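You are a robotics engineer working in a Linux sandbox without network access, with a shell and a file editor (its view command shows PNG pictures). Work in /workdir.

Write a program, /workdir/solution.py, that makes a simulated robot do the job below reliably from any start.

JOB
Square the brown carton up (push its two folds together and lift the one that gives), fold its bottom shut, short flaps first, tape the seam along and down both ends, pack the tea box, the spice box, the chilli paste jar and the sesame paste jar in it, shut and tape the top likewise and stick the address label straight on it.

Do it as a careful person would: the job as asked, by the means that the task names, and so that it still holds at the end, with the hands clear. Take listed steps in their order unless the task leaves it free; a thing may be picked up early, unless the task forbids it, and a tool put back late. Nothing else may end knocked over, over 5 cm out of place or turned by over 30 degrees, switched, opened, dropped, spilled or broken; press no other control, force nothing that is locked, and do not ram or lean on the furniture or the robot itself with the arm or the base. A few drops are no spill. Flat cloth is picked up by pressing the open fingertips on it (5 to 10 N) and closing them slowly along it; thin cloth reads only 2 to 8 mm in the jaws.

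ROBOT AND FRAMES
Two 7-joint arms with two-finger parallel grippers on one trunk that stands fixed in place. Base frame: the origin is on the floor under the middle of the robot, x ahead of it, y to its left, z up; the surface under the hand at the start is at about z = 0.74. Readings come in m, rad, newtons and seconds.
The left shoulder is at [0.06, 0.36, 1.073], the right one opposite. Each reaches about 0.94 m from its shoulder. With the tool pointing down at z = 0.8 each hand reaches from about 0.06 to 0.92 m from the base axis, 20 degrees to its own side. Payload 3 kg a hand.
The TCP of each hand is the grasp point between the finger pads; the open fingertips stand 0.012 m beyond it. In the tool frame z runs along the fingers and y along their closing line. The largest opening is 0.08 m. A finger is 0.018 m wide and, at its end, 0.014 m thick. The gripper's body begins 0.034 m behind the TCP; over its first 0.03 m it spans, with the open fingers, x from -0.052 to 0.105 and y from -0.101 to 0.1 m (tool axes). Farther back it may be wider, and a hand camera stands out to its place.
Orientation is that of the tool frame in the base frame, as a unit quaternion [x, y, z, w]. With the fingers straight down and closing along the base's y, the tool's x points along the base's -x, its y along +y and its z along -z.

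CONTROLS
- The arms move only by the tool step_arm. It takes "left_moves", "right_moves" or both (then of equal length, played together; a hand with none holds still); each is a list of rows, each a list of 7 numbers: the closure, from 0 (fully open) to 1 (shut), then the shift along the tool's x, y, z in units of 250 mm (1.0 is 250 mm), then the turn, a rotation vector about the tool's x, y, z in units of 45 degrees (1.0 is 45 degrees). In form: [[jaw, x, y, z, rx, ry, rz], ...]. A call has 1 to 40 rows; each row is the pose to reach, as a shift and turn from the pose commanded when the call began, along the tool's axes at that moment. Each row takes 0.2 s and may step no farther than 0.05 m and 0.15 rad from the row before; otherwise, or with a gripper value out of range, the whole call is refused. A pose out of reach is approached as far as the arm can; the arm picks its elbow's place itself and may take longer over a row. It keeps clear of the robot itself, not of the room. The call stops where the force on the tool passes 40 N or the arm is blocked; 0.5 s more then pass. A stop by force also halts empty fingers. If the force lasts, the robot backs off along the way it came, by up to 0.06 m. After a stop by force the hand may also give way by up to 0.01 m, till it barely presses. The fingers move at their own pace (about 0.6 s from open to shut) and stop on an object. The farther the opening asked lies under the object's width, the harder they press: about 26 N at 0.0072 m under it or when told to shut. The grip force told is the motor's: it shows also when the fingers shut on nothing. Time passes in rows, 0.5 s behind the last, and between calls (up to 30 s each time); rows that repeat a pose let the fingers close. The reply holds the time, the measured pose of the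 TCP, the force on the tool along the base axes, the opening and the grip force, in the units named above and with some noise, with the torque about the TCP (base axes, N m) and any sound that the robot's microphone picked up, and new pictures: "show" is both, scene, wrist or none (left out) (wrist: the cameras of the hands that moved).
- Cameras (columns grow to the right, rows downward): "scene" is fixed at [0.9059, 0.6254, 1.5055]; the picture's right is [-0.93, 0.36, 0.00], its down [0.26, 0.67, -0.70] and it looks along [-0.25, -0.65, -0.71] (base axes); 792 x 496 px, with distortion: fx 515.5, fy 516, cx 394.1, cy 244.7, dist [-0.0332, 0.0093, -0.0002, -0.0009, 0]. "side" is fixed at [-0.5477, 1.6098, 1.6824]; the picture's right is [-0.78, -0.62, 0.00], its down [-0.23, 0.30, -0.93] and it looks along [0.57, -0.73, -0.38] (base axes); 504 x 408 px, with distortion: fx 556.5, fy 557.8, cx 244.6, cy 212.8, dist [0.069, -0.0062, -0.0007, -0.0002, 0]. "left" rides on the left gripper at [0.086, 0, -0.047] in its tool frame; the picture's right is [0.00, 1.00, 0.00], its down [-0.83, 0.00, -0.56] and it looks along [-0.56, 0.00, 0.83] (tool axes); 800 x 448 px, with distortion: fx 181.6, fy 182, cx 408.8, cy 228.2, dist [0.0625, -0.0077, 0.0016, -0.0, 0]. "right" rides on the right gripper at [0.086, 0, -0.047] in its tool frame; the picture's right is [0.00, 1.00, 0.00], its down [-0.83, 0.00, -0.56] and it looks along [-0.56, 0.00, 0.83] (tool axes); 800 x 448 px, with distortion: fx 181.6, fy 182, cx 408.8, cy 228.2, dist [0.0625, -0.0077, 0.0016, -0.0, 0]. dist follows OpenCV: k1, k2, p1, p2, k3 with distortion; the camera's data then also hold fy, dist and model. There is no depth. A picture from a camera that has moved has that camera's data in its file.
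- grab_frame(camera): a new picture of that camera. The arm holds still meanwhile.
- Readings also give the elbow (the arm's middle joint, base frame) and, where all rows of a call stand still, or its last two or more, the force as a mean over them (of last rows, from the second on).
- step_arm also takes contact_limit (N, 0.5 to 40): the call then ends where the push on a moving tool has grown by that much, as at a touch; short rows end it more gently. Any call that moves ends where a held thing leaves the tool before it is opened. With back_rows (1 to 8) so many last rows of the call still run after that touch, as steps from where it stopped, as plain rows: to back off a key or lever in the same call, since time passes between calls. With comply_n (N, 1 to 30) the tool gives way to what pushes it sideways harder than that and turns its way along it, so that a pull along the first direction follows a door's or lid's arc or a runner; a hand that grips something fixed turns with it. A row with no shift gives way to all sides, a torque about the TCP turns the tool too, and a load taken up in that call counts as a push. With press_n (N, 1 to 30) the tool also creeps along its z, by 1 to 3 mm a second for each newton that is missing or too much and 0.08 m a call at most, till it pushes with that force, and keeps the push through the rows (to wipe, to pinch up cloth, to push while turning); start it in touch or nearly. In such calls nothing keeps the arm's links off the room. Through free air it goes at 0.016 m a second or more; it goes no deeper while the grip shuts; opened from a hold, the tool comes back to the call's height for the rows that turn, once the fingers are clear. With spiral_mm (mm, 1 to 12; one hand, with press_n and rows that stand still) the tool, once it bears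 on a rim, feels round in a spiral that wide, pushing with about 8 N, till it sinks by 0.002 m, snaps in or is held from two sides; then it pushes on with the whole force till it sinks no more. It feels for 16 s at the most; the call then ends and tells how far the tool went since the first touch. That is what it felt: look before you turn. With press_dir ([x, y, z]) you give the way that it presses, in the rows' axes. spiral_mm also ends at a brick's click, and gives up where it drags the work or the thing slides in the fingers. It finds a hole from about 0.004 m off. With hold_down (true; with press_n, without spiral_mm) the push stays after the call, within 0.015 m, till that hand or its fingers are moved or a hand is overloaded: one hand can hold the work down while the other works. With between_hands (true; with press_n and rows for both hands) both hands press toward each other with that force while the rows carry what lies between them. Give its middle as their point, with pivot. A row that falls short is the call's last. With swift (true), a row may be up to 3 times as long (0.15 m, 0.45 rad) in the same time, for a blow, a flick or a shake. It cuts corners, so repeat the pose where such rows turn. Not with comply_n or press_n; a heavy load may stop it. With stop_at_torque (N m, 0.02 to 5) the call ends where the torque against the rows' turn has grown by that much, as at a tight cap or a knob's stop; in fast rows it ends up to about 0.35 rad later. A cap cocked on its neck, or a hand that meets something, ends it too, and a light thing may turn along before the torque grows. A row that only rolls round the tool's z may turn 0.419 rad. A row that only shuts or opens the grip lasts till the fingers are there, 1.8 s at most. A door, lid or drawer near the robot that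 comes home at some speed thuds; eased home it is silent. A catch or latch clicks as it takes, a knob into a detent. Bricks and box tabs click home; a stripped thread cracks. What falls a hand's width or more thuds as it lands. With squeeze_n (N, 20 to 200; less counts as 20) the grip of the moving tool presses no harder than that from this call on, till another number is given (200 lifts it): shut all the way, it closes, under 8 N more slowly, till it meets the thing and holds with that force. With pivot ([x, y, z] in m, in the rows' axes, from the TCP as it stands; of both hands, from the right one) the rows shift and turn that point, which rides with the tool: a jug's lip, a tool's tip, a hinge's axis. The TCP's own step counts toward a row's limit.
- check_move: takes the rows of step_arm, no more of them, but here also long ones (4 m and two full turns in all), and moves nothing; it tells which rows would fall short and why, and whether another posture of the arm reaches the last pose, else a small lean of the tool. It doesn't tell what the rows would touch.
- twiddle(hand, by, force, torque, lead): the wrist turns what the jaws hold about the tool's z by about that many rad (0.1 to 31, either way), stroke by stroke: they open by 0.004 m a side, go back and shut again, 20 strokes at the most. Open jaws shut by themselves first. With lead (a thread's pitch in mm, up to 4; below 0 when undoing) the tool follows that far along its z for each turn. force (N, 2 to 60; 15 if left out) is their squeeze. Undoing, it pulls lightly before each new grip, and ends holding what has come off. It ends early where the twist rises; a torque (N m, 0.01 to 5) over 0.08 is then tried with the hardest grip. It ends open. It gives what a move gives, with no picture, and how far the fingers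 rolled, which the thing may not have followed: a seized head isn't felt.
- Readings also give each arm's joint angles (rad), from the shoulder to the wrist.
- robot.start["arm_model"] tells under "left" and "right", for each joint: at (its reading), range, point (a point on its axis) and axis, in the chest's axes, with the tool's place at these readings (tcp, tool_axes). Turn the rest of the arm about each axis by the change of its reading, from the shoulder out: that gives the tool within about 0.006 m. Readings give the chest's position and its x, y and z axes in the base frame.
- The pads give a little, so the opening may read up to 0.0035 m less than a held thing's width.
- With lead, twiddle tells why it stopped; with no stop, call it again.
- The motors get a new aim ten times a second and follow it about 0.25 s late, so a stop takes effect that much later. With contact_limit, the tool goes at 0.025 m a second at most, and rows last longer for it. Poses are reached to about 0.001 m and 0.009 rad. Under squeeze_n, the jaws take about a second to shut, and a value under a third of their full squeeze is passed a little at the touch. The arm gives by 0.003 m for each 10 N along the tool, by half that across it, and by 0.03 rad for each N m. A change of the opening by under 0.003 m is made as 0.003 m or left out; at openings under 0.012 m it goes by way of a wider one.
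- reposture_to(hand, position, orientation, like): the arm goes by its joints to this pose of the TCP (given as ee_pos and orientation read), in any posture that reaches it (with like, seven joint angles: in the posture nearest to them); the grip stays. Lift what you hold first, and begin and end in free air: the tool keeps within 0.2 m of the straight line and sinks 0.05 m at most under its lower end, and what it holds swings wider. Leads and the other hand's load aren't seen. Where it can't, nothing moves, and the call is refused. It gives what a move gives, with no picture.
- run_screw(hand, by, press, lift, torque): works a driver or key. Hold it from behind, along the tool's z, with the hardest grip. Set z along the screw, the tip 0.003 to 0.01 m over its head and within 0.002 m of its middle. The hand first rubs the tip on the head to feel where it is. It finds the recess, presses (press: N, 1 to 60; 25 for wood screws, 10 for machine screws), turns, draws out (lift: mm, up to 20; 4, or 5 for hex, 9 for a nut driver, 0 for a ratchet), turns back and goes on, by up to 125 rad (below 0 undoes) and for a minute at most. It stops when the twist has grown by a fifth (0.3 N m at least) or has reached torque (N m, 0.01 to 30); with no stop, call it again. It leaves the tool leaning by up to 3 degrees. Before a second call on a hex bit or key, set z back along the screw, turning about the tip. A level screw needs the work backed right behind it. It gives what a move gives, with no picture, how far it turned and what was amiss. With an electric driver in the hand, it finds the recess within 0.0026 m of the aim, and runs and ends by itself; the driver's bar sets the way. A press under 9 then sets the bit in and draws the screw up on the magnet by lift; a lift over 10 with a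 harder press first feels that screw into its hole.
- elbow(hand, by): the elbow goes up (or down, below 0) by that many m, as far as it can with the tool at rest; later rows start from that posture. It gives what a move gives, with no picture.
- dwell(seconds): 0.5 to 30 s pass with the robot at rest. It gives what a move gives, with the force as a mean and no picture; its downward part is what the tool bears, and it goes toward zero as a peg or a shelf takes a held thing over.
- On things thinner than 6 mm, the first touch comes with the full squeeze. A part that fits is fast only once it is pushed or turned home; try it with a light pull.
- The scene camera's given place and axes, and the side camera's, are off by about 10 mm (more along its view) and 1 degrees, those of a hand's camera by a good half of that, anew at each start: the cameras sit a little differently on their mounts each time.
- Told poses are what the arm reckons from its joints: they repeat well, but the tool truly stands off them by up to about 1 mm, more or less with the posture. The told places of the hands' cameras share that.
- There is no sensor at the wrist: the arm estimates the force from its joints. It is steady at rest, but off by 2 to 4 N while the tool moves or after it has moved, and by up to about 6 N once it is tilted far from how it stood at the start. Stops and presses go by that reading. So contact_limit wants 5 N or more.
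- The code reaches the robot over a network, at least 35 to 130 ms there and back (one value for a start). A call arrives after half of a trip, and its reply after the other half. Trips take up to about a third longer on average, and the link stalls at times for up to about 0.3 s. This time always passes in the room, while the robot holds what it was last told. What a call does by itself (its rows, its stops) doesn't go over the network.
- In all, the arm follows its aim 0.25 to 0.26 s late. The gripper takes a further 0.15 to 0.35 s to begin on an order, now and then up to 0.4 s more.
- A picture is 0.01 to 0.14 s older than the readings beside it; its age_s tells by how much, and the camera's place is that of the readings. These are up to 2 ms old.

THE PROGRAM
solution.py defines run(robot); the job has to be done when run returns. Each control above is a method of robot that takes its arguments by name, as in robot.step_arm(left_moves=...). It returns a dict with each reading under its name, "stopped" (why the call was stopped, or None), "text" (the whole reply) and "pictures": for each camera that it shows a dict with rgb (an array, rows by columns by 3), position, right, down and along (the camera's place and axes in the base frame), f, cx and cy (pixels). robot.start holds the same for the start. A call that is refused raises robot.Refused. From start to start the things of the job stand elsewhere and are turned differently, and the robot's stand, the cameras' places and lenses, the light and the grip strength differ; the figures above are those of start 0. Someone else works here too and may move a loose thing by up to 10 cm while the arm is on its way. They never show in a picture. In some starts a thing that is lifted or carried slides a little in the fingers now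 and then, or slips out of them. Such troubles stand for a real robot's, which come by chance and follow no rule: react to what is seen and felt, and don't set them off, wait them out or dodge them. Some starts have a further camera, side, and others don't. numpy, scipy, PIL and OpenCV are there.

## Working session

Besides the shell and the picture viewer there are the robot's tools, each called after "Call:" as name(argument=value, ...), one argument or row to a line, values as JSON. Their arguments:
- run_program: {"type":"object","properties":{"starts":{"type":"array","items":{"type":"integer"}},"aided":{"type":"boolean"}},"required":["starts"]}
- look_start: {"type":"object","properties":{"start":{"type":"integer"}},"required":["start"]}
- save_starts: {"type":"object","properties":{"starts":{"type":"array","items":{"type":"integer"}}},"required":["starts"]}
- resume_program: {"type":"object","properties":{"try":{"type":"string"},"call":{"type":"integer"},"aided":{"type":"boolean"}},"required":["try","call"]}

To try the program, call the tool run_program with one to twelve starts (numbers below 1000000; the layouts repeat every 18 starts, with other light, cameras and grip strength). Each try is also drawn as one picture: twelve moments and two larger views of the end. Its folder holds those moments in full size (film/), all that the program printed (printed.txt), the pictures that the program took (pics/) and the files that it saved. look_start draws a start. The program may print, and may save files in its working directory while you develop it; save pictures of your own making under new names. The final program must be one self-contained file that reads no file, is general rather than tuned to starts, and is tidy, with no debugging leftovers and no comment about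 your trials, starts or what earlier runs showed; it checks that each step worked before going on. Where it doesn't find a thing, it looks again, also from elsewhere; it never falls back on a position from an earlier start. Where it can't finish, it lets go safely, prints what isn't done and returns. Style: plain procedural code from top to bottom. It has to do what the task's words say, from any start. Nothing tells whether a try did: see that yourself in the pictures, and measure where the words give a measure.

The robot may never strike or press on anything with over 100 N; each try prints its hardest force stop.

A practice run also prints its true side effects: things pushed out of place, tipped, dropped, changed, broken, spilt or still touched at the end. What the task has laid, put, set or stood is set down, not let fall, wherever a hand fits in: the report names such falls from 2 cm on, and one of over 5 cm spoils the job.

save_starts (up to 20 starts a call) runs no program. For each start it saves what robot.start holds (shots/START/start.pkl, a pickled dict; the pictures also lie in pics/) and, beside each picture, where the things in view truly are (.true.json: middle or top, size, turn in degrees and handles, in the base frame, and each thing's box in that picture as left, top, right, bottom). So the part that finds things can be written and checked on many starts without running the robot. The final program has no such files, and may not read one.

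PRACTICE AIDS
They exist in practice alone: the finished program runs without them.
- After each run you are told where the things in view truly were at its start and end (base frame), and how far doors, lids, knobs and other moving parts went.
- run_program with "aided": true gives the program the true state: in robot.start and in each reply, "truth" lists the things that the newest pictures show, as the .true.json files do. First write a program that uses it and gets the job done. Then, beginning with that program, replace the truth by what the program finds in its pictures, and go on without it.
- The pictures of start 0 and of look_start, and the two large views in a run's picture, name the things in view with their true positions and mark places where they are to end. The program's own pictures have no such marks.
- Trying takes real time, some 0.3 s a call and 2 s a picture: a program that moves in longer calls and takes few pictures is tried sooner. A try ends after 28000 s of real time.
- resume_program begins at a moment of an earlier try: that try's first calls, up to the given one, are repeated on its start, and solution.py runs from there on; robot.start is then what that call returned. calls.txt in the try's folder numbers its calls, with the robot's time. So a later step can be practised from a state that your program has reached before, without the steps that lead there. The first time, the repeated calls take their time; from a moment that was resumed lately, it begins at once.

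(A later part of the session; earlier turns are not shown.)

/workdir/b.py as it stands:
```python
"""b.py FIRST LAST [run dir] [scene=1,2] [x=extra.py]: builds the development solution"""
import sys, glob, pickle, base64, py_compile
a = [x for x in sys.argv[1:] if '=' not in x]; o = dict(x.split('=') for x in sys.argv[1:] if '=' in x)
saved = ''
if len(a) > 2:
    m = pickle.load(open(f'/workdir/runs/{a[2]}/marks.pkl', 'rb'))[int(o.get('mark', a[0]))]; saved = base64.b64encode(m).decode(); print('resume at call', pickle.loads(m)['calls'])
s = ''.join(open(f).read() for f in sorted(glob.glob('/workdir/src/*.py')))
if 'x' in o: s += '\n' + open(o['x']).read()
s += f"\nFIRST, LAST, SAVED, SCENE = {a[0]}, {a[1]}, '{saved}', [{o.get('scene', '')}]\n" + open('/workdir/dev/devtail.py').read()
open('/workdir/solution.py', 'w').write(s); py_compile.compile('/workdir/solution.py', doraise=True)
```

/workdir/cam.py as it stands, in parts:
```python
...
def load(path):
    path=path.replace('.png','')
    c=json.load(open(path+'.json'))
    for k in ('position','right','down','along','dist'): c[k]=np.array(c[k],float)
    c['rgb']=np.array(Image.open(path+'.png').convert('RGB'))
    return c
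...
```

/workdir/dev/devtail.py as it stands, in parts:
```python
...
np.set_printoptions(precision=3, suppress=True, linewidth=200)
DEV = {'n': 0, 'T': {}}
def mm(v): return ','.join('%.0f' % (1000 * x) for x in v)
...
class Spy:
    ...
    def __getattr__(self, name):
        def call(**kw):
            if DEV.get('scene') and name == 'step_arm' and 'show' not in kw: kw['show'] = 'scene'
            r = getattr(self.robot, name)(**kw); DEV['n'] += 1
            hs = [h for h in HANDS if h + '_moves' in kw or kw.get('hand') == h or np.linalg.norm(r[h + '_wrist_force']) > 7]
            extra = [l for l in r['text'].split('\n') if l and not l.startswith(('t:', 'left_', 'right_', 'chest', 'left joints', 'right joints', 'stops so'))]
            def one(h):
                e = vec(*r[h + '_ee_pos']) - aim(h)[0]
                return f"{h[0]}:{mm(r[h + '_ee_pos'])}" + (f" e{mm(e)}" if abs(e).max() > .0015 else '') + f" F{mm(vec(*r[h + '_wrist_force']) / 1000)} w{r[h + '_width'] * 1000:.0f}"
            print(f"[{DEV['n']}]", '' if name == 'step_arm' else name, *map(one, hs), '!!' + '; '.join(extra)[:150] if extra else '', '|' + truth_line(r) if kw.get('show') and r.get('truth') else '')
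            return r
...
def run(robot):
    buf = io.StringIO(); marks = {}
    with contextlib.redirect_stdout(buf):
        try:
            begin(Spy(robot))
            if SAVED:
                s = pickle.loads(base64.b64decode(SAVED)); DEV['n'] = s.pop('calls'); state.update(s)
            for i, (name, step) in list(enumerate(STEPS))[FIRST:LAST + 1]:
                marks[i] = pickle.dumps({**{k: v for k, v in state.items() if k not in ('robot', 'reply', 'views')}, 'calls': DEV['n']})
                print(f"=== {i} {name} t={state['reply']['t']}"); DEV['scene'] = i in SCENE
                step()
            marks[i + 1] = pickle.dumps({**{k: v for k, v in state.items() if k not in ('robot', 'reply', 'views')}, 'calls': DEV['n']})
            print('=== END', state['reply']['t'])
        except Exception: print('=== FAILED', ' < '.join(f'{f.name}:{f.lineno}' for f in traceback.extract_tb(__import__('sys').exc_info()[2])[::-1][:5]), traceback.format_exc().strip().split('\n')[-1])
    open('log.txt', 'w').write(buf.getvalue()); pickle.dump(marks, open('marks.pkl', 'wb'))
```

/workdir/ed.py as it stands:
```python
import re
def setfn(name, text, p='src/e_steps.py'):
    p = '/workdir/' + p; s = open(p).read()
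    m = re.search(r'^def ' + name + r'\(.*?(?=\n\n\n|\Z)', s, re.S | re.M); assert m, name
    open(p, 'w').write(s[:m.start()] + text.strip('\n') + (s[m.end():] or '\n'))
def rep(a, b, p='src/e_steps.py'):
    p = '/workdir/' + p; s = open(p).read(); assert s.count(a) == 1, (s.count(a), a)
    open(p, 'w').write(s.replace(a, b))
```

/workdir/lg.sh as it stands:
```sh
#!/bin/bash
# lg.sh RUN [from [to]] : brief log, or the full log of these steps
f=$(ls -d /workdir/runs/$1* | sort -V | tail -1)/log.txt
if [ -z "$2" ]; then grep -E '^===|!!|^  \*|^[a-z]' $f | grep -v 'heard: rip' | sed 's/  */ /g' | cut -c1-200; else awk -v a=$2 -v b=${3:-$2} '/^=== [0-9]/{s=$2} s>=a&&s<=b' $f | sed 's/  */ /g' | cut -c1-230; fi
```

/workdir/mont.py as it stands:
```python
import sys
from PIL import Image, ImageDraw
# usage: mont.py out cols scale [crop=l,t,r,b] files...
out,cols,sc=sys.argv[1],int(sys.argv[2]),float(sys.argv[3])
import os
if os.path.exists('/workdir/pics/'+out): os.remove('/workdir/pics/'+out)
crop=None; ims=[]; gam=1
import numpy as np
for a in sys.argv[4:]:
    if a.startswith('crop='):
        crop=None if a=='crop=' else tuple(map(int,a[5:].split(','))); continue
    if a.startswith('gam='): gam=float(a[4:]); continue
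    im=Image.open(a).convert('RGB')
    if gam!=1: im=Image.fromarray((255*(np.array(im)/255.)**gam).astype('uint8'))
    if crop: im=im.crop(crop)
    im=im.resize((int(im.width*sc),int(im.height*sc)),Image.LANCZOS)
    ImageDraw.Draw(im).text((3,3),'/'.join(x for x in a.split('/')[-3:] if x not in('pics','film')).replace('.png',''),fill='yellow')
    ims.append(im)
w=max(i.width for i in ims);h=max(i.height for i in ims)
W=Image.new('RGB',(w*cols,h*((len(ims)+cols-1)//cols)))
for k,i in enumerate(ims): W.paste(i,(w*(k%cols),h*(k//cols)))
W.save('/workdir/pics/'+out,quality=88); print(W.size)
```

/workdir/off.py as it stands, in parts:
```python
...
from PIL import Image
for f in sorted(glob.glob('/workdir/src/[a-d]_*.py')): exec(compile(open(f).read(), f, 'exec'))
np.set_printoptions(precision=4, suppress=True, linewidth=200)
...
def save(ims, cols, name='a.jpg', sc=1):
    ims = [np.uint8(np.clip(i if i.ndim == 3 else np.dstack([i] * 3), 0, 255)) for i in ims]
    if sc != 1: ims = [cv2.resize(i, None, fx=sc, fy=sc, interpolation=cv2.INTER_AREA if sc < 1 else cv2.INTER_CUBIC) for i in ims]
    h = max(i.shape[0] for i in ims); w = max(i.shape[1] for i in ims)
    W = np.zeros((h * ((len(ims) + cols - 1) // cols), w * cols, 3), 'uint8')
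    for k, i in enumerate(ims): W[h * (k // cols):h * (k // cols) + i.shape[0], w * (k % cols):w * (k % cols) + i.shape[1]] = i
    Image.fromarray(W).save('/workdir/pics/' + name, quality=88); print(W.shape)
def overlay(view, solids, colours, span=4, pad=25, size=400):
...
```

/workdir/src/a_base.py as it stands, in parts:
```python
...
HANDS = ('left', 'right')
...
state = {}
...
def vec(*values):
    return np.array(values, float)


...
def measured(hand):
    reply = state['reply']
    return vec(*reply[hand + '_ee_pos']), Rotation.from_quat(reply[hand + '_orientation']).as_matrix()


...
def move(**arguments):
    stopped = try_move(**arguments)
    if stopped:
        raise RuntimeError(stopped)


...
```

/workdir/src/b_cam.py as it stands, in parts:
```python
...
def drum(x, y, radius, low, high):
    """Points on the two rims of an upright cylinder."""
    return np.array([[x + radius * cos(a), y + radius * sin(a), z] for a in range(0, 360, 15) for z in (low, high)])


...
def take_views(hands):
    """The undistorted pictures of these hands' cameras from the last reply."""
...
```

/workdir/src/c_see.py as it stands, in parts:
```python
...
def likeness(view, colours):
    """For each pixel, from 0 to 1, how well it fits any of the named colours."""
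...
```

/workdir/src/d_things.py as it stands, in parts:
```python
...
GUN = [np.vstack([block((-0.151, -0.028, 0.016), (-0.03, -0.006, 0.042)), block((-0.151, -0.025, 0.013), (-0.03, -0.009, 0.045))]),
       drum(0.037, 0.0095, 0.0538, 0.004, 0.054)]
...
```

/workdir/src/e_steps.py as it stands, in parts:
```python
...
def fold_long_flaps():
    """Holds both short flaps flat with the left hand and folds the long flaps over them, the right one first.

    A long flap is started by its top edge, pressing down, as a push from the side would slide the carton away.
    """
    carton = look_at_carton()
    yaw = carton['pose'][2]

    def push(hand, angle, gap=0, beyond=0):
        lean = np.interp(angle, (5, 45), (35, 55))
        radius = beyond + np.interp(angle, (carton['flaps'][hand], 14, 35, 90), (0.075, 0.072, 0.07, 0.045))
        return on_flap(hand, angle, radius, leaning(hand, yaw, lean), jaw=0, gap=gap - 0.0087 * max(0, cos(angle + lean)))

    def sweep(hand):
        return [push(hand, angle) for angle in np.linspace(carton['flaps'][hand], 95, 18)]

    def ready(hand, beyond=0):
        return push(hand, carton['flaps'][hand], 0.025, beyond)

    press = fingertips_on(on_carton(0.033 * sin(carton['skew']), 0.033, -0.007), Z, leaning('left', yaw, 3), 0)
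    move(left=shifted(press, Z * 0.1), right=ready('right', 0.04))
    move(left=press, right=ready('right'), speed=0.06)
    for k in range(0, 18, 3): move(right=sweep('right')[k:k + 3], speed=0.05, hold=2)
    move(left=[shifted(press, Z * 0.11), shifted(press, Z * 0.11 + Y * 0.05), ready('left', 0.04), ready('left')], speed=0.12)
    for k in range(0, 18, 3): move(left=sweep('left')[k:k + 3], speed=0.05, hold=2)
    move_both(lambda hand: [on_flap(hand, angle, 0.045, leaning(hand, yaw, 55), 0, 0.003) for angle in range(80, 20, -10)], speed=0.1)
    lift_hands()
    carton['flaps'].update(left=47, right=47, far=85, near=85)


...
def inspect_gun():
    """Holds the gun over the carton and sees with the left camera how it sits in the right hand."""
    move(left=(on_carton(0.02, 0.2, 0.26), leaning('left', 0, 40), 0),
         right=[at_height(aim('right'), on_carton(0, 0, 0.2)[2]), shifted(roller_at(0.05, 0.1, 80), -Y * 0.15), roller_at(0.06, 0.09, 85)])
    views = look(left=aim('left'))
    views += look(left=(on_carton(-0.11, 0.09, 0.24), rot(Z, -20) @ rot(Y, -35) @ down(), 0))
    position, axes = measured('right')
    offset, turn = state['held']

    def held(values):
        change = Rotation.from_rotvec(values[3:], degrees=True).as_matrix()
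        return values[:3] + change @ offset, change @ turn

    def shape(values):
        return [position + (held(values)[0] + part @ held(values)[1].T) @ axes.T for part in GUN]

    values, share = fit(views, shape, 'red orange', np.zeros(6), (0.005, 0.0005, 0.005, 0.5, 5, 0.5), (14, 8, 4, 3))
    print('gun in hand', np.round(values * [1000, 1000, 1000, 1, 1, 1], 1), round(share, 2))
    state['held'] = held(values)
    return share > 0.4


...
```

View /workdir/pics/a.jpg

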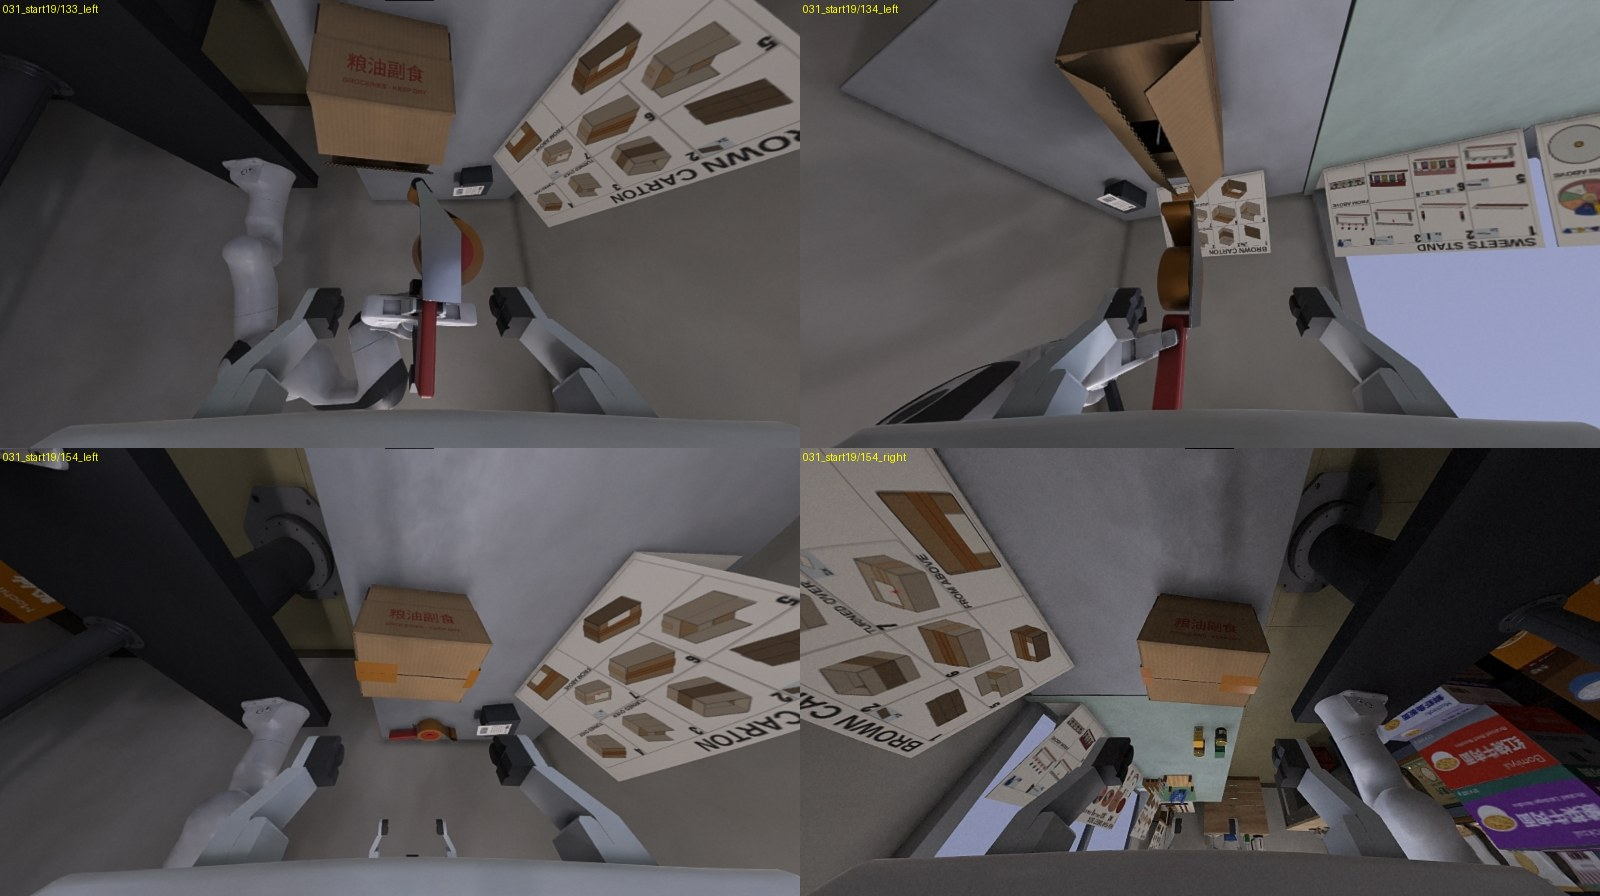

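View /workdir/pics/b.jpg

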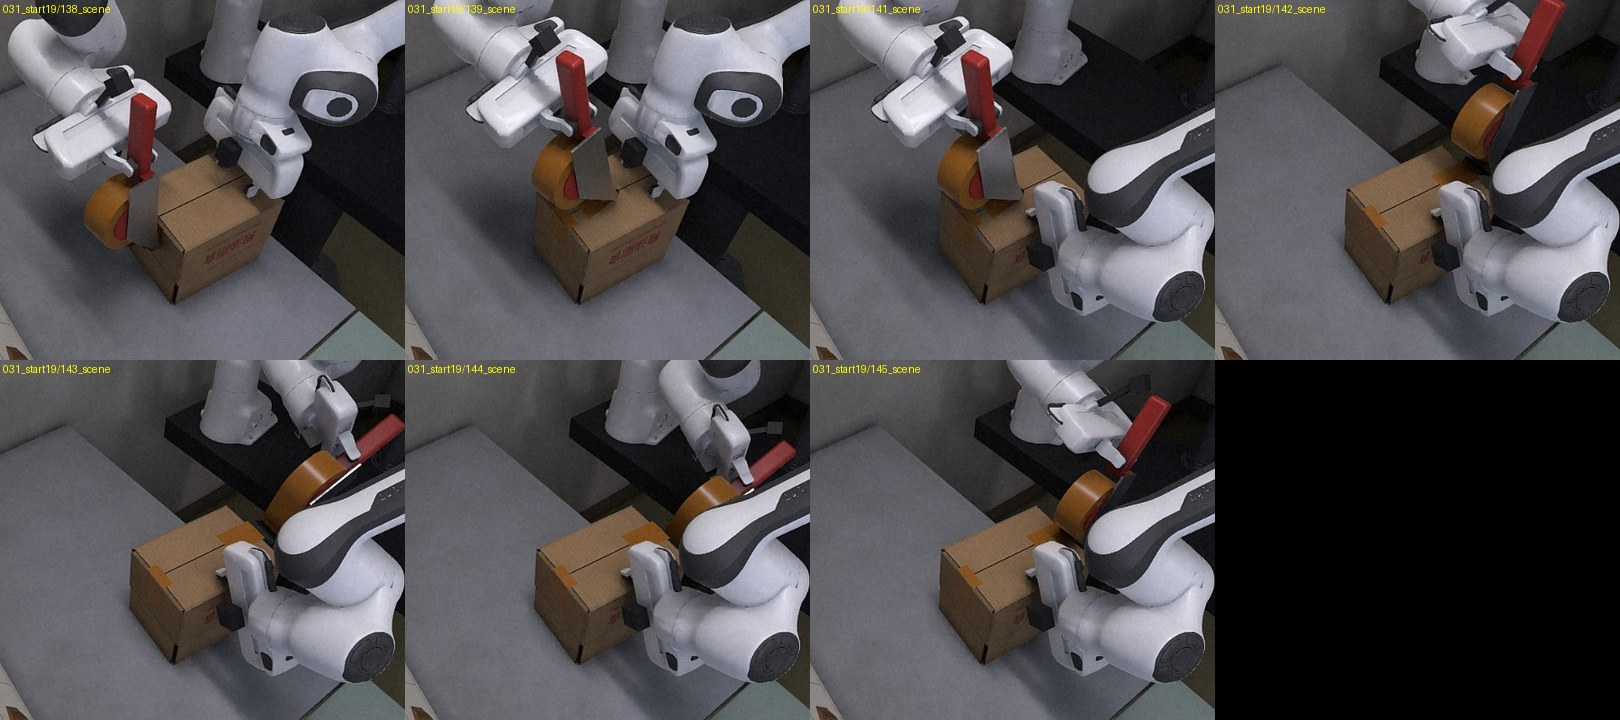

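```bash
cd /workdir && python3 - <<'E'
from ed import *
rep("""    for k in range(0, 18, 3): move(right=sweep('right')[k:k + 3], speed=0.05, hold=2)""","""    move(right=sweep('right'), speed=0.05, hold=2)""")
rep("""    for k in range(0, 18, 3): move(left=sweep('left')[k:k + 3], speed=0.05, hold=2)""","""    move(left=sweep('left'), speed=0.05, hold=10)""")
rep("""    state['held'] = held(values)
""","")
rep("""DEV['n'] += 1
""","""DEV['n'] += 1
            if r.get('pictures'): DEV['R'][DEV['n']] = ({**r, 'pictures': {c: {k: v for k, v in p.items() if k != 'rgb'} for c, p in r['pictures'].items()}}, pickle.dumps({k: v for k, v in state.items() if k not in ('robot', 'reply', 'views')}))
""", 'dev/devtail.py')
rep("DEV = {'n': 0, 'T': {}}","DEV = {'n': 0, 'T': {}, 'R': {}}", 'dev/devtail.py')
rep("pickle.dump(marks, open('marks.pkl', 'wb'))","pickle.dump(marks, open('marks.pkl', 'wb')); pickle.dump(DEV['R'], open('replies.pkl', 'wb'))", 'dev/devtail.py')
E
cat >> off.py <<'E'
def at_call(run, *calls):
    """views of these calls of a run; state is that of the last one"""
    d = sorted(glob.glob(f'/workdir/runs/{run}*'))[-1]; R = pickle.load(open(d + '/replies.pkl', 'rb')); views = []
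    for n in calls:
        r, s = R[n]; state.update(pickle.loads(s)); hands = [h for h in HANDS if h in r['pictures']]
        for h in hands:
            k = [m for m in sorted(R) if h in R[m][0]['pictures']]; fs = sorted(glob.glob(f'{d}/pics/*_{h}.png'), key=lambda f: int(os.path.basename(f).split('_')[0]))[-len(k):]
            r['pictures'][h]['rgb'] = np.array(Image.open(fs[k.index(n)]).convert('RGB'))
        state['reply'] = r; views += take_views(hands)
    return views
def true(name): return next((t for t in state['reply'].get('truth', []) if t['name'] == name), None)
E
sed -i "s#src/\[a-d\]_\*.py#src/[a-e]_*.py#" off.py; python3 b.py 7 14 029_start19
```

```text
resume at call 78
```

Call:
resume_program(
  try="029_start19",
  call=78,
  aided=true,
)

```text
start 19: the program ran to its end; ended at 273 s after 26 calls; force stops 0; side effects: order back bottom is still touched; order gun is still touched; picture: runs/032_start19/film.png
truly, at the start (base frame, m): brown carton middle [0.618, -0.026, 0.742], turned -105.0 degrees; tea box middle [0.678, 0.196, 0.777], turned -18.0 degrees; brown carton inside top [0.575, -0.015, 0.818], turned -105.0 degrees; spice box middle [0.817, 0.13, 0.775], turned -100.0 degrees; chilli paste jar middle [0.463, 0.158, 0.777], turned 2.0 degrees; sesame paste jar middle [0.793, -0.057, 0.773], turned -4.0 degrees; address label middle [0.855, -0.383, 0.815], turned -80.0 degrees; brown carton back top flap middle [0.666, -0.193, 0.751], turned to 0.0 degrees (shut 90.0, open 0.0); red tape gun middle [0.59, -0.48, 0.769], turned 15.0 degrees; brown carton back wall middle [0.58, -0.171, 0.751], turned to 178.0 degrees (shut 90.0, open 0.0); brown carton left bottom flap middle [0.544, 0.025,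 0.748], turned to 0.0 degrees (shut 90.0, open 0.0); brown carton right bottom flap middle [0.49, -0.179, 0.744], turned to -0.0 degrees (shut 90.0, open 0.0); brown carton back bottom flap middle [0.494, -0.148, 0.751], turned to 0.0 degrees (shut 90.0, open 0.0); brown carton front bottom flap middle [0.532, -0.003, 0.742], turned to 0.0 degrees (shut 90.0, open 0.0); brown carton left wall middle [0.626, 0.003, 0.748], turned to 2.0 degrees (shut 90.0, open 0.0); label feeder middle [0.88, -0.379, 0.777], turned -80.0 degrees
truly, at the end (base frame, m): brown carton middle [0.439, -0.011, 0.866], turned -17.0 degrees; brown carton inside top [0.462, 0.063, 0.911], turned -17.0 degrees; sesame paste jar middle [0.48, 0.568, 0.773], turned -42.0 degrees; address label middle [0.855, -0.383, 0.815], turned -80.0 degrees; red tape gun middle [0.353, 0.068, 1.043], turned -4.0 degrees; brown carton right bottom flap middle [0.529, 0.042, 0.913], turned to 90.0 degrees (shut 90.0, open 0.0); brown carton right wall middle [0.565, 0.031, 0.866], turned to 89.4 degrees (shut 90.0, open 0.0); brown carton back wall middle [0.487, 0.136, 0.866], turned to 90.6 degrees (shut 90.0, open 0.0); brown carton back bottom flap middle [0.475, 0.099, 0.917], turned to 90.3 degrees (shut 90.0, open 0.0); brown carton right top flap middle [0.565, 0.031, 0.782], turned to 0.0 degrees (shut 90.0, open 0.0); brown carton back top flap middle [0.486, 0.135, 0.778], turned to 1.7 degrees (shut 90.0, open 0.0); brown carton front bottom flap middle [0.446, 0.011, 0.948], turned to 36.1 degrees (shut 90.0, open 0.0); brown carton left bottom flap middle [0.397, 0.083, 0.913], turned to 90.0 degrees (shut 90.0, open 0.0); brown carton left wall middle [0.361, 0.095, 0.866], turned to 89.4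 degrees (shut 90.0, open 0.0); brown carton front top flap middle [0.439, -0.01, 0.778], turned to 0.6 degrees (shut 90.0, open 0.0); brown carton left top flap middle [0.361, 0.095, 0.782], turned to -0.0 degrees (shut 90.0, open 0.0)
truly, parts that move: brown carton back top flap turns from 90 (shut) to 0 (open) degrees: 0 at the start, 0 to 3.4 on the way, 1.7 at the end; brown carton back wall turns from 90 (shut) to 0 (open) degrees: 178 at the start, 90.2 to 178 on the way, 90.6 at the end; brown carton left bottom flap turns from 90 (shut) to 0 (open) degrees: 0 at the start, 0 to 91.8 on the way, 90 at the end; brown carton right bottom flap turns from 90 (shut) to 0 (open) degrees: -0 at the start, -0 to 91.9 on the way, 90 at the end; brown carton back bottom flap turns from 90 (shut) to 0 (open) degrees: 0 at the start, 0 to 90.3 on the way, 90.3 at the end; brown carton front bottom flap turns from 90 (shut) to 0 (open) degrees: 0 at the start, 0 to 90.4 on the way, 36.1 at the end; brown carton left wall turns from 90 (shut) to 0 (open) degrees: 2 at the start, 2 to 89.8 on the way, 89.4 at the end; brown carton right wall turns from 90 (shut) to 0 (open) degrees: 87.6 at the start, 87.6 to 89.8 on the way, 89.4 at the end
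```

```bash
cd /workdir && ./lg.sh 032 8; ./lg.sh 032 10 14; python3 mont.py b.jpg 4 0.9 crop=280,0,730,400 $(ls runs/032_start19/pics/*scene.png | tail -7)
```

```text
=== 8 tape the bottom t=223.1
[87] l:542,182,1116 F2,1,1 w80 r:543,-119,1116 F0,0,-1 w80 |C546,-46,866 y-9 t90 I558,30,911 w88 b:52/48/89/89 t:2/0/./.
 * carton True 561,30 y-9.3 sk2.0 48/53/81/80 (90 1) true 558,30,911 y-9 t 88 b:52/48/89/89 t:2/0/./.
[88] r:520,-516,911 e-2,-1,1 F-2,-1,0 w80 |C546,-46,866 y-9 t90 I558,30,911 w88 b:52/48/89/89 t:2/0/0/0
 * gun 590,-479 15.1 (87 91) true 590,-480,769 y15 t0 
[89] r:546,-508,819 F-0,-0,-1 w48 
[90] r:547,-507,770 F-0,-0,2 w48 
[91] r:547,-508,770 F0,-1,2 w22 
[92] r:546,-508,919 F-1,-2,-3 w22 
[93] l:614,225,1178 F2,4,-0 w80 r:624,-54,1208 F-3,-4,-7 w22 
[94] l:613,224,1178 F3,3,-0 w80 r:636,17,1202 F-3,-4,-6 w22 
[95] l:614,224,1178 F3,3,-0 w80 r:637,18,1202 F-3,-3,-6 w22 |C546,-46,866 y-9 t90 I558,30,911 w88 b:52/48/89/89 t:2/0/./0
[96] l:466,137,1159 F-0,2,-0 w80 r:637,18,1202 F-3,-2,-7 w22 |C546,-46,866 y-9 t90 I558,30,911 w88 b:52/48/89/89 t:2/0/0/0
gun in hand [0.3 0.1 0.6 0.1 0.1 0.2] 0.51
[97] l:490,41,1012 F2,3,-0 w65 r:699,8,1153 F-2,-4,-6 w22 
[98] l:490,40,935 e-1,-2,3 F0,3,9 w65 r:714,6,1057 F-1,-3,-6 w22 
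[99] l:489,40,935 e-1,-2,3 F0,4,9 w65 r:697,8,1057 F1,-2,-5 w22 |C546,-45,867 y-9 t90 I558,31,911 w88 b:86/87/90/90 t:1/1/0/0
[100] r:652,14,1118 e3,-1,3 F7,-4,2 w24 !!heard: rip |C506,-39,866 y-8 t90 I517,37,911 w90 b:89/89/90/90 t:1/1/-0/0
[101] l:574,111,936 F2,5,-1 w60 r:648,16,1114 F-2,-3,-7 w22 !!heard: rip 
[102] l:574,110,900 e0,-1,3 F2,3,10 w61 r:648,16,1115 F-2,-3,-7 w22 |C460,-29,867 y-9 t90 I472,47,911 w90 b:52/90/90/90 t:1/3/-0/0
[103] l:573,110,900 e-1,-1,3 F0,4,10 w61 r:422,54,1121 e-0,1,2 F-1,-3,0 w22 |C440,-10,866 y-18 t90 I463,63,911 w90 b:40/90/90/90 t:0/2/-0/0
[104] l:573,110,900 e-1,-2,3 F2,3,9 w61 r:301,73,1053 e22,-3,36 F-2,-2,2 w22 !!right hand out of reach, approached as far as the arm can: row 15 (row 15: joint 5 at its end (1 is at the shoulder); short by 0.011 m and 0.052 rad) |
=== FAILED move:128 < tape_seam:1126 < run:1216 RuntimeError: a pose was out of reach
(1620, 720)
```

View /workdir/pics/b.jpg

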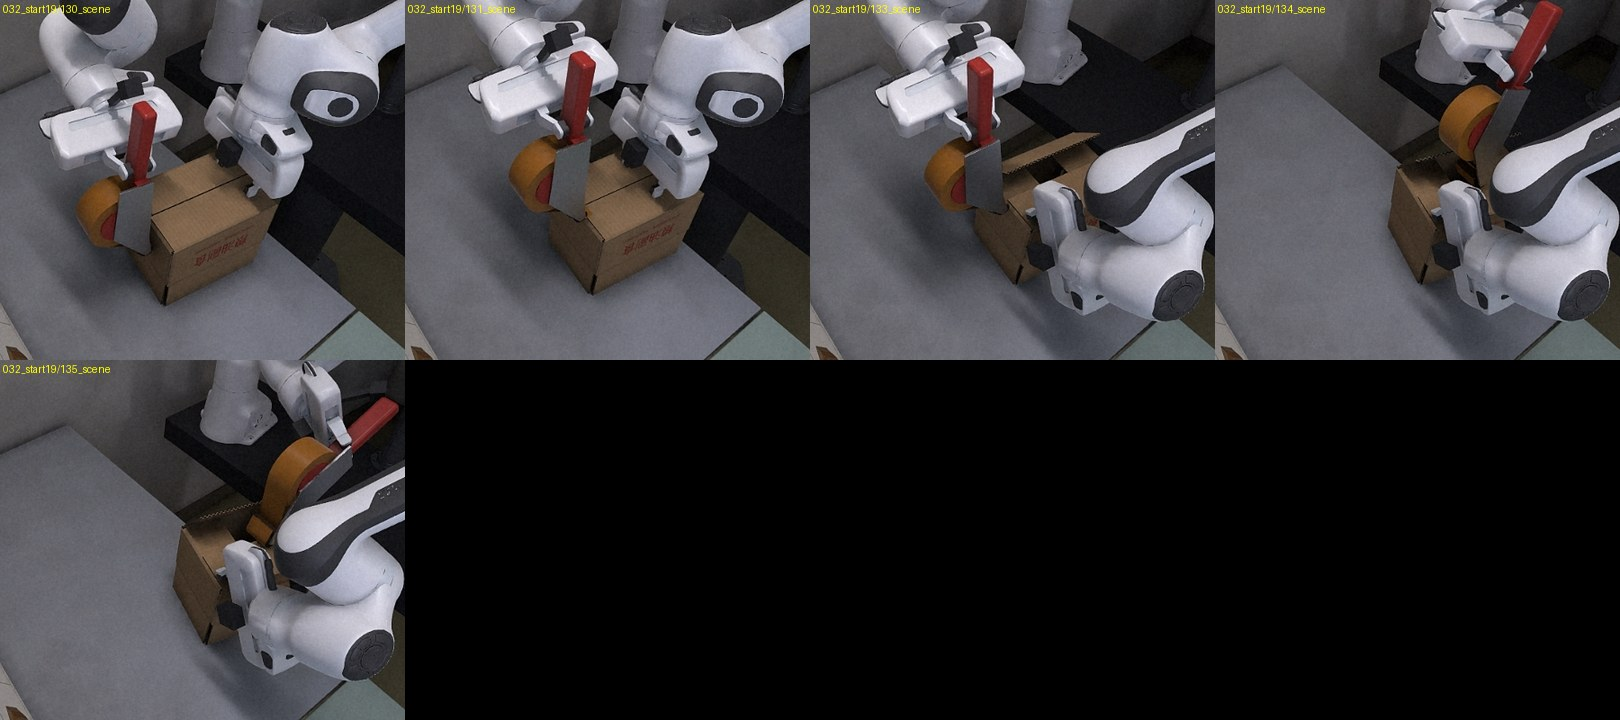

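```bash
cd /workdir && for r in 017 018 019 020 021 022; do echo "--- $r $(grep -c . runs/${r}_*/log.txt) $(grep -c 'rip' runs/${r}_*/log.txt) $(grep -c snap runs/${r}_*/log.txt)"; done; for r in 020 021; do echo "--- $r"; awk '/^def run/{p++} /^_run/{exit} p' runs/${r}_*/solution.py | cut -c1-260 | head -26; grep -v '^ *q' runs/${r}_*/log.txt | sed 's/  */ /g' | cut -c1-150 | head -48; done
```

```text
--- 017 7 0 0
--- 018 17 0 0
--- 019 32 2 0
--- 020 48 6 1
--- 021 33 0 0
--- 022 44 0 0
--- 020
def run(robot):
    setup(robot)
    st(go(right=[rl(.118, -.04, 95), rl(.117, -.04, 89)], v=.03, w=.2, hold=3, show='scene'))
    st(go(right=rl(.117, 0, 88), v=.03, hold=3, show='scene'))
    st(go(right=[rl(.107 + .010 * cn(a), .010 * sn(a), 88 - a / 9) for a in (30, 60, 90)], v=.03, hold=3, show='scene'))
    st(go(right=rl(.06, .009, 85), left=(None,), v=.03, hold=3, show='both'))
    st(go(right=rl(.01, .009, 98), left=(None,), v=.03, hold=3, show='both'))
    RL = F @ rot(X, -35) @ down(-90); hp = c + F @ V(0, .055, 0)
    st(go(left=[(P('left') + V(0, 0, .06),), (P('left') + V(0, .15, .06),), at(hp + V(0, .05, .06), RL, T, 0)], show='both'))
    st(go(left=[at(hp + V(0, 0, .03), RL, T, 0), at(hp + Z * .001, RL, T, 0)], v=.05, hold=3, show='both'))
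    st(go(right=rl(-.107, .009, 70), left=(None,), v=.04, hold=3, show='both'))
    st(go(right=[rl(-.107 - .010 * sn(a), .010 * cn(a), 70 - a * .55) for a in (15, 30, 45, 60, 75, 90)], left=(None,), v=.08, hold=3, show='both'))
    st(go(right=rl(-.117, -.045, 20), left=(None,), v=.03, hold=3, show='both')); qs()
    for th in (40, 52, 62):
        st(go(right=rl(-.118, -.045, th), left=(None,), v=.08, hold=3, show='both'))

roller [-0.1923 -0.0331 -0.0045]
[1] r: [ 777 68 1072] e[2 0 0] a0 F[ 2 0 -5] w22 
 !! ['heard: rip, rip']
 in hand [-51. 17. -5.] [42. -0. -5.] FL [0.7, -0.7, 12.6] [0.29, -0.8, -0.3]
 C[0.632, -0.023, 0.866] y5.0 t90 I[0.625, 0.053, 0.911] lbf=90 fbf=90 bbf=90 rbf=90 ltf=0 btf=1 rtf=1 lw=88 rw=88 bw=92
[2] r: [ 774 68 1113] e[2 1 1] a1 F[ 0 0 -5] w22 
 in hand [-51. 18. -5.] [42. 0. -6.] FL [0.9, -1.2, 12.5] [0.31, -0.28, -0.31]
 C[0.632, -0.023, 0.866] y5.0 t90 I[0.625, 0.053, 0.911] lbf=90 fbf=90 bbf=90 rbf=90 ltf=0 btf=1 rtf=1 lw=88 rw=88 bw=92
[3] r: [ 730 64 1126] e[2 1 2] a1 F[-2 0 -7] w22 
 in hand [-51. 18. -5.] [42. 0. -6.] FL [0.5, -0.8, 12.5] [0.47, 0.08, -0.25]
 C[0.632, -0.023, 0.866] y5.0 t90 I[0.625, 0.053, 0.911] lbf=90 fbf=90 bbf=90 rbf=90 ltf=0 btf=1 rtf=1 lw=88 rw=88 bw=92
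[4] l: [573 52 934] e[0 0 0] a0 F[ 1 -1 12] w59 r: [ 706 63 1125] e[2 1 3] a1 F[-1 0 -3] w22 
 !! ['heard: rip']
 in hand [-51. 18. -6.] [42. -0. -6.] FL [1.3, -1.4, 11.8] [0.24, 0.16, -0.03]
 C[0.632, -0.023, 0.866] y5.0 t90 I[0.625, 0.053, 0.911] lbf=90 fbf=90 bbf=90 rbf=90 ltf=0 btf=1 lw=88 rw=88 bw=92
[5] l: [573 52 934] e[0 0 0] a0 F[ 1 -2 12] w59 r: [ 700 62 1116] e[2 0 2] a1 F[ 0 -1 -6] w22 
 !! ['heard: rip']
 in hand [-52. 18. -5.] [42. 0. -5.] FL [1.0, -1.6, 11.9] [0.4, 0.12, 0.15]
 C[0.632, -0.023, 0.866] y5.0 t90 I[0.625, 0.053, 0.911] lbf=90 fbf=90 bbf=90 rbf=90 ltf=0 btf=1 lw=88 rw=88 bw=92
[6] l: [625 168 984] e[ 1 1 -4] a0 F[1 1 0] w80 
 in hand [-51. 18. -5.] [43. -0. -6.] FL [1.3, 1.4, -0.5] [0.31, 0.07, -0.17]
 C[0.632, -0.023, 0.866] y5.0 t90 I[0.625, 0.053, 0.911] bbf=90 rbf=90 lbf=90 fbf=90 ltf=0 btf=1 rtf=1 rw=88 lw=88 bw=92
[7] l: [625 117 934] e[0 0 4] a1 F[-3 -2 22] w80 
 in hand [-51. 17. -5.] [43. 0. -5.] FL [-3.2, -1.6, 22.5] [0.24, -0.08, -0.07]
 C[0.632, -0.023, 0.866] y5.0 t90 I[0.625, 0.053, 0.911] bbf=90 rbf=90 lbf=90 fbf=90 ltf=0 btf=1 rtf=1 rw=88 lw=88 bw=92
[8] l: [625 117 934] e[0 0 4] a1 F[-3 -1 22] w80 r: [ 489 46 1126] e[ 1 -1 6] a1 F[-3 1 -8] w22 
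 !! ['heard: rip, rip, rip']
 in hand [-52. 17. -5.] [42. -1. -5.] FL [-2.9, -1.2, 22.5] [0.33, -0.01, -0.39]
 C[0.632, -0.023, 0.866] y5.0 t90 I[0.625, 0.053, 0.911] bbf=90 rbf=90 lbf=90 fbf=90 ltf=0 btf=1 rtf=1 rw=88 lw=88 bw=92
[9] l: [625 118 934] e[0 1 4] a0 F[-3 -1 22] w80 r: [ 343 34 1025] e[ 0 -3 8] a1 F[-2 2 -7] w22 
 in hand [-51. 17. -5.] [42. -1. -6.] FL [-3.1, -1.3, 22.4] [0.4, 0.24, -0.2]
 C[0.632, -0.023, 0.866] y5.0 t90 I[0.625, 0.053, 0.911] bbf=90 rbf=90 lbf=90 fbf=90 ltf=0 btf=1 rtf=1 rw=88 lw=88 bw=92
[10] l: [626 118 934] e[1 1 4] a0 F[ 0 -1 22] w80 r: [341 35 980] e[-2 -2 9] a1 F[-6 2 -8] w22 
 !! ['heard: rip']
 in hand [-51. 17. -5.] [42. 0. -6.] FL [-0.3, -1.3, 21.9] [0.36, 0.33, -0.2]
 C[0.633, -0.023, 0.866] y5.0 t90 I[0.626, 0.054, 0.911] bbf=90 rbf=90 lbf=90 fbf=90 ltf=0 btf=1 rtf=1 rw=88 lw=88 bw=92
[11] l: [626 118 934] e[1 1 4] a0 F[-1 -1 22] w80 r: [ 385 38 1031] e[ 0 -2 8] a1 F[-2 1 -7] w22 
 !! ['heard: rip']
 in hand [-52. 16. -6.] [42. 0. -6.] FL [-0.6, -1.3, 22.0] [0.18, 0.37, -0.38]
 C[0.633, -0.023, 0.866] y5.0 t90 I[0.626, 0.054, 0.911] bbf=90 rbf=90 lbf=90 fbf=90 ltf=0 btf=1 rtf=1 rw=88 lw=88 bw=92
[12] l: [626 118 934] e[1 1 4] a0 F[ 0 -1 22] w80 r: [ 419 41 1053] e[ 0 -1 7] a1 F[-4 -1 -8] w22 
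 !! ['heard: snap']
 in hand [-52. 16. -6.] [42. -0. -6.] FL [-0.4, -1.2, 22.1] [0.4, 0.52, -0.22]
 C[0.633, -0.023, 0.866] y5.0 t90 I[0.626, 0.054, 0.911] bbf=90 rbf=90 lbf=90 fbf=90 ltf=0 btf=1 rtf=1 rw=88 lw=88 bw=92
[13] l: [626 118 934] e[1 1 4] a0 F[ 0 -1 22] w80 r: [ 449 43 1065] e[-1 -1 6] a2 F[-6 0 -9] w22 
 in hand [-52. 16. -6.] [42. 1. -6.] FL [-0.1, -1.3, 22.0] [0.21, 0.95, -0.32]
 C[0.633, -0.023, 0.866] y5.0 t90 I[0.626, 0.054, 0.911] bbf=90 rbf=90 lbf=90 fbf=90 ltf=0 btf=1 rtf=1 rw=88 lw=88 bw=92
--- 021
def run(robot):
    setup(robot)
    go(right=[rl(-.16, -.045, 55), rl(-.17, .06, 70)], v=.08)
    go(right=[(V(.5, -.3, 1.15),)], left=(P('left') + V(0, .02, .1),), v=.1)
    go(left=(c + V(-.14, .03, .02), rot(Y, -25) @ down(-20), 0), show='wrist')
    go(left=[(c + V(-.2, .08, .0), rot(Z, -40) @ rot(Y, -60) @ down(0))], show='wrist')
    go(left=[(c + V(-.1, .1, .1), down(-60)), (c + V(.1, .02, .05), down(-170))], show='both')
    G = rot(Z, -5); g = V(.678, -.526, .769) + G @ V(-.05, -.017, 0)
    go(left=(V(.6, .35, 1.05), down(0)), right=[(V(.6, -.45, 1.1),), (g + V(0, 0, .15), down(-5) @ rot(Y, -17))], v=.1, w=.5)
    gn(go(right=(g - Z * .005,), v=.04, show='both'))
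    gn(go(right=[(None, None, .3)] * 4 + [(g + Z * .25,)], show='both'))
    m = V(.6285, .054, TABLE + .126)
    def hands(c, M, gap):
        return dict(left=(c + M @ V(0, gap, 0), M @ rot(X, -90) @ down(0), .2), right=(c + M @ V(0, -gap, 0), M @ rot(X, 90) @ down(0), .2))
    F5 = rot(Z, 5)
    go(**hands(m + V(0,0,.1), F5, .14)); qs()
    cs(go(**hands(m, F5, .11), v=.1, show='scene'))
    cs(go(**hands(m, F5, .078 + .0123 - .003), v=.04, show='scene'))
    m2 = V(.6, .08, TABLE + .0535)
    cs(go(**seq([hands(m + V(0,0,.06), F5, .0873)] + [hands(m2 + V(0,0,.13), rot(Y, a), .0873) for a in (60, 120, 180)]), v=.1, w=.5, show='scene')); qs()
    cs(go(**hands(m2 + Z * .075, rot(Y, 180), .0873), v=.04, show='scene'))

roller [-0.1931 -0.0346 -0.0051]
[1] r: [ 424 42 1171] e[0 0 0] a1 F[-1 0 -8] w22 
[2] l: [ 625 136 1025] e[ 0 -1 -10] a1 F[ 1 -1 0] w80 r: [ 503 -301 1150] e[ 3 -1 0] a1 F[-1 -1 -8] w22 
[3] l: [488 85 930] e[-1 0 -8] a1 F[3 0 3] w80 
[4] l: [428 135 911] e[-1 0 -8] a1 F[ 2 -2 -1] w80 
[5] l: [699 86 965] e[ -1 -1 -11] a1 F[0 1 1] w80 
[6] l: [729 75 958] e[ 0 0 -10] a1 F[1 1 2] w80 
[7] l: [698 142 977] e[ 64 -135 -51] a83 F[1 3 1] w80 r: [ 530 -343 1132] e[-44 67 19] a1 F[-1 1 -7] w22 stopped in row 11 (right hand): the arm was b
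 !! ['the right forearm leant on something, up to 82 N', 'hardest press of base, trunk or arm so far: 64 N']
[8] r: [ 530 -349 1120] e[-71 138 261] a0 F[-2 -1 -8] w22 stopped in row 4 (right hand): the arm was blocked (forearm on somethi 
 !! ['the right forearm leant on something, up to 66 N', 'hardest press of base, trunk or arm so far: 66 N']
 gun [0.565, -0.352, 1.078] 5.0 90 [0.912, 1.243] [[0.517, -0.356, 1.16]] FT [-2.0, -0.7, -7.5] [0.24, 0.11, -0.14] 34.0 0.022
[9] r: [ 550 -388 1100] e[-77 150 81] a0 F[-2 0 -2] w56 stopped in row 7 (right hand): the arm was blocked (forearm on somethi 
 !! ['the right forearm leant on something, up to 23 N', 'heard: thud', 'hardest press of base, trunk or arm so far: 66 N']
 FT [-1.8, 0.2, -2.5] [0.18, 0.03, -0.26] 0.0 0.056
[10] l: [686 149 977] e[ 57 -36 9] a104 F[1 1 2] w64 r: [ 562 -349 1081] e[ -64 -215 94] a51 F[-1 0 -5] w64 stopped in row 4 (right hand): the arm was
 !! ['the right forearm leant on something, up to 20 N', 'hardest press of base, trunk or arm so far: 66 N']
[11] l: [685 147 976] e[ 62 -16 104] a119 F[1 0 0] w64 r: [ 563 -347 1079] e[ -71 -276 202] a58 F[ 0 1 -3] w64 stopped in row 2 (right hand): the arm 
 !! ['the right forearm leant on something, up to 35 N', 'hardest press of base, trunk or arm so far: 66 N']
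 C[0.632, -0.022, 0.866] y5.0 t90 I[0.625, 0.054, 0.911] bbf=89 fbf=89 rbf=90 lbf=90 rtf=1 btf=2 rw=88 lw=88 bw=92
[12] l: [676 146 961] e[44 4 75] a86 F[0 2 0] w64 r: [ 572 -304 1049] e[ -51 -213 144] a42 F[-2 0 -4] w64 stopped in row 9 (right hand): the arm was b
 !! ['the right forearm leant on something, up to 32 N', 'hardest press of base, trunk or arm so far: 66 N']
 C[0.632, -0.022, 0.866] y5.0 t90 I[0.625, 0.054, 0.911] bbf=89 fbf=89 rbf=90 lbf=90 rtf=1 btf=2 rw=88 lw=88 bw=92
[13] l: [649 147 958] e[36 -4 33] a57 F[ 3 -1 0] w64 r: [ 613 -130 971] e[ -10 -106 46] a5 F[-2 1 -3] w64 stopped in row 14 (left hand): the force on 
 !! ['hardest press of base, trunk or arm so far: 66 N']
 C[0.612, -0.027, 0.866] y7.0 t90 I[0.602, 0.049, 0.911] bbf=89 fbf=89 rbf=90 lbf=90 btf=-0 rtf=1 rw=88 lw=88 bw=92
[14] l: [611 161 888] e[-1 -2 -2] a0 F[ 2 0 -2] w64 r: [604 -37 893] e[ 1 -1 0] a0 F[-4 2 -3] w64 
 !! ['hardest press of base, trunk or arm so far: 66 N']
[15] l: [606 169 875] e[6 1 7] a14 F[ 2 0 -2] w64 r: [609 -21 892] e[ 9 -14 23] a16 F[-2 0 -3] w64 stopped in row 5 (right hand): the force on the too
 !! ['hardest press of base, trunk or arm so far: 66 N']
 C[0.619, -0.005, 0.866] y10.0 t90 I[0.606, 0.07, 0.911] fbf=89 bbf=89 lbf=90 rbf=90 btf=-0 ftf=7 lw=88 rw=88 bw=92
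```

```bash
cd /workdir && cat > t5.py <<'E'
exec(open('off.py').read())
views = at_call('032', 95, 96)
position, axes = measured('right'); offset, turn = state['held']
t = true('red tape gun'); print(t, 'nominal centre', position + axes @ (offset + turn @ vec(0,0,.029)), 'handle', position + axes @ (offset + turn @ vec(-.094,-.017,.029)))
S = [position + (offset + part @ turn.T) @ axes.T for part in GUN + [drum(.1415, -.051, .011, .004, .054)]]
ims = [overlay(v, S, 'red orange', 6, size=700) for v in views]
ims += [overlay({**v, 'rgb': np.uint8(255 * np.dstack([likeness(v, 'red'), likeness(v, 'orange'), likeness(v, 'reddish')])), 'red orange': likeness(v, 'red orange')}, S, 'red orange', 6, size=700) for v in views]
save(ims, 4)
E
python3 t5.py
```

```text
{'name': 'red tape gun', 'centre': [0.658, 0.015, 1.154], 'size': [0.307, 0.125, 0.058], 'yaw': -11.0, 'tilt': 90, 'foot_top_z': [0.996, 1.313], 'handles': [[0.633, 0.019, 1.246]]} nominal centre [0.658  0.0146 1.154 ] handle [0.633  0.0192 1.2461]
(700, 1356, 3)
```

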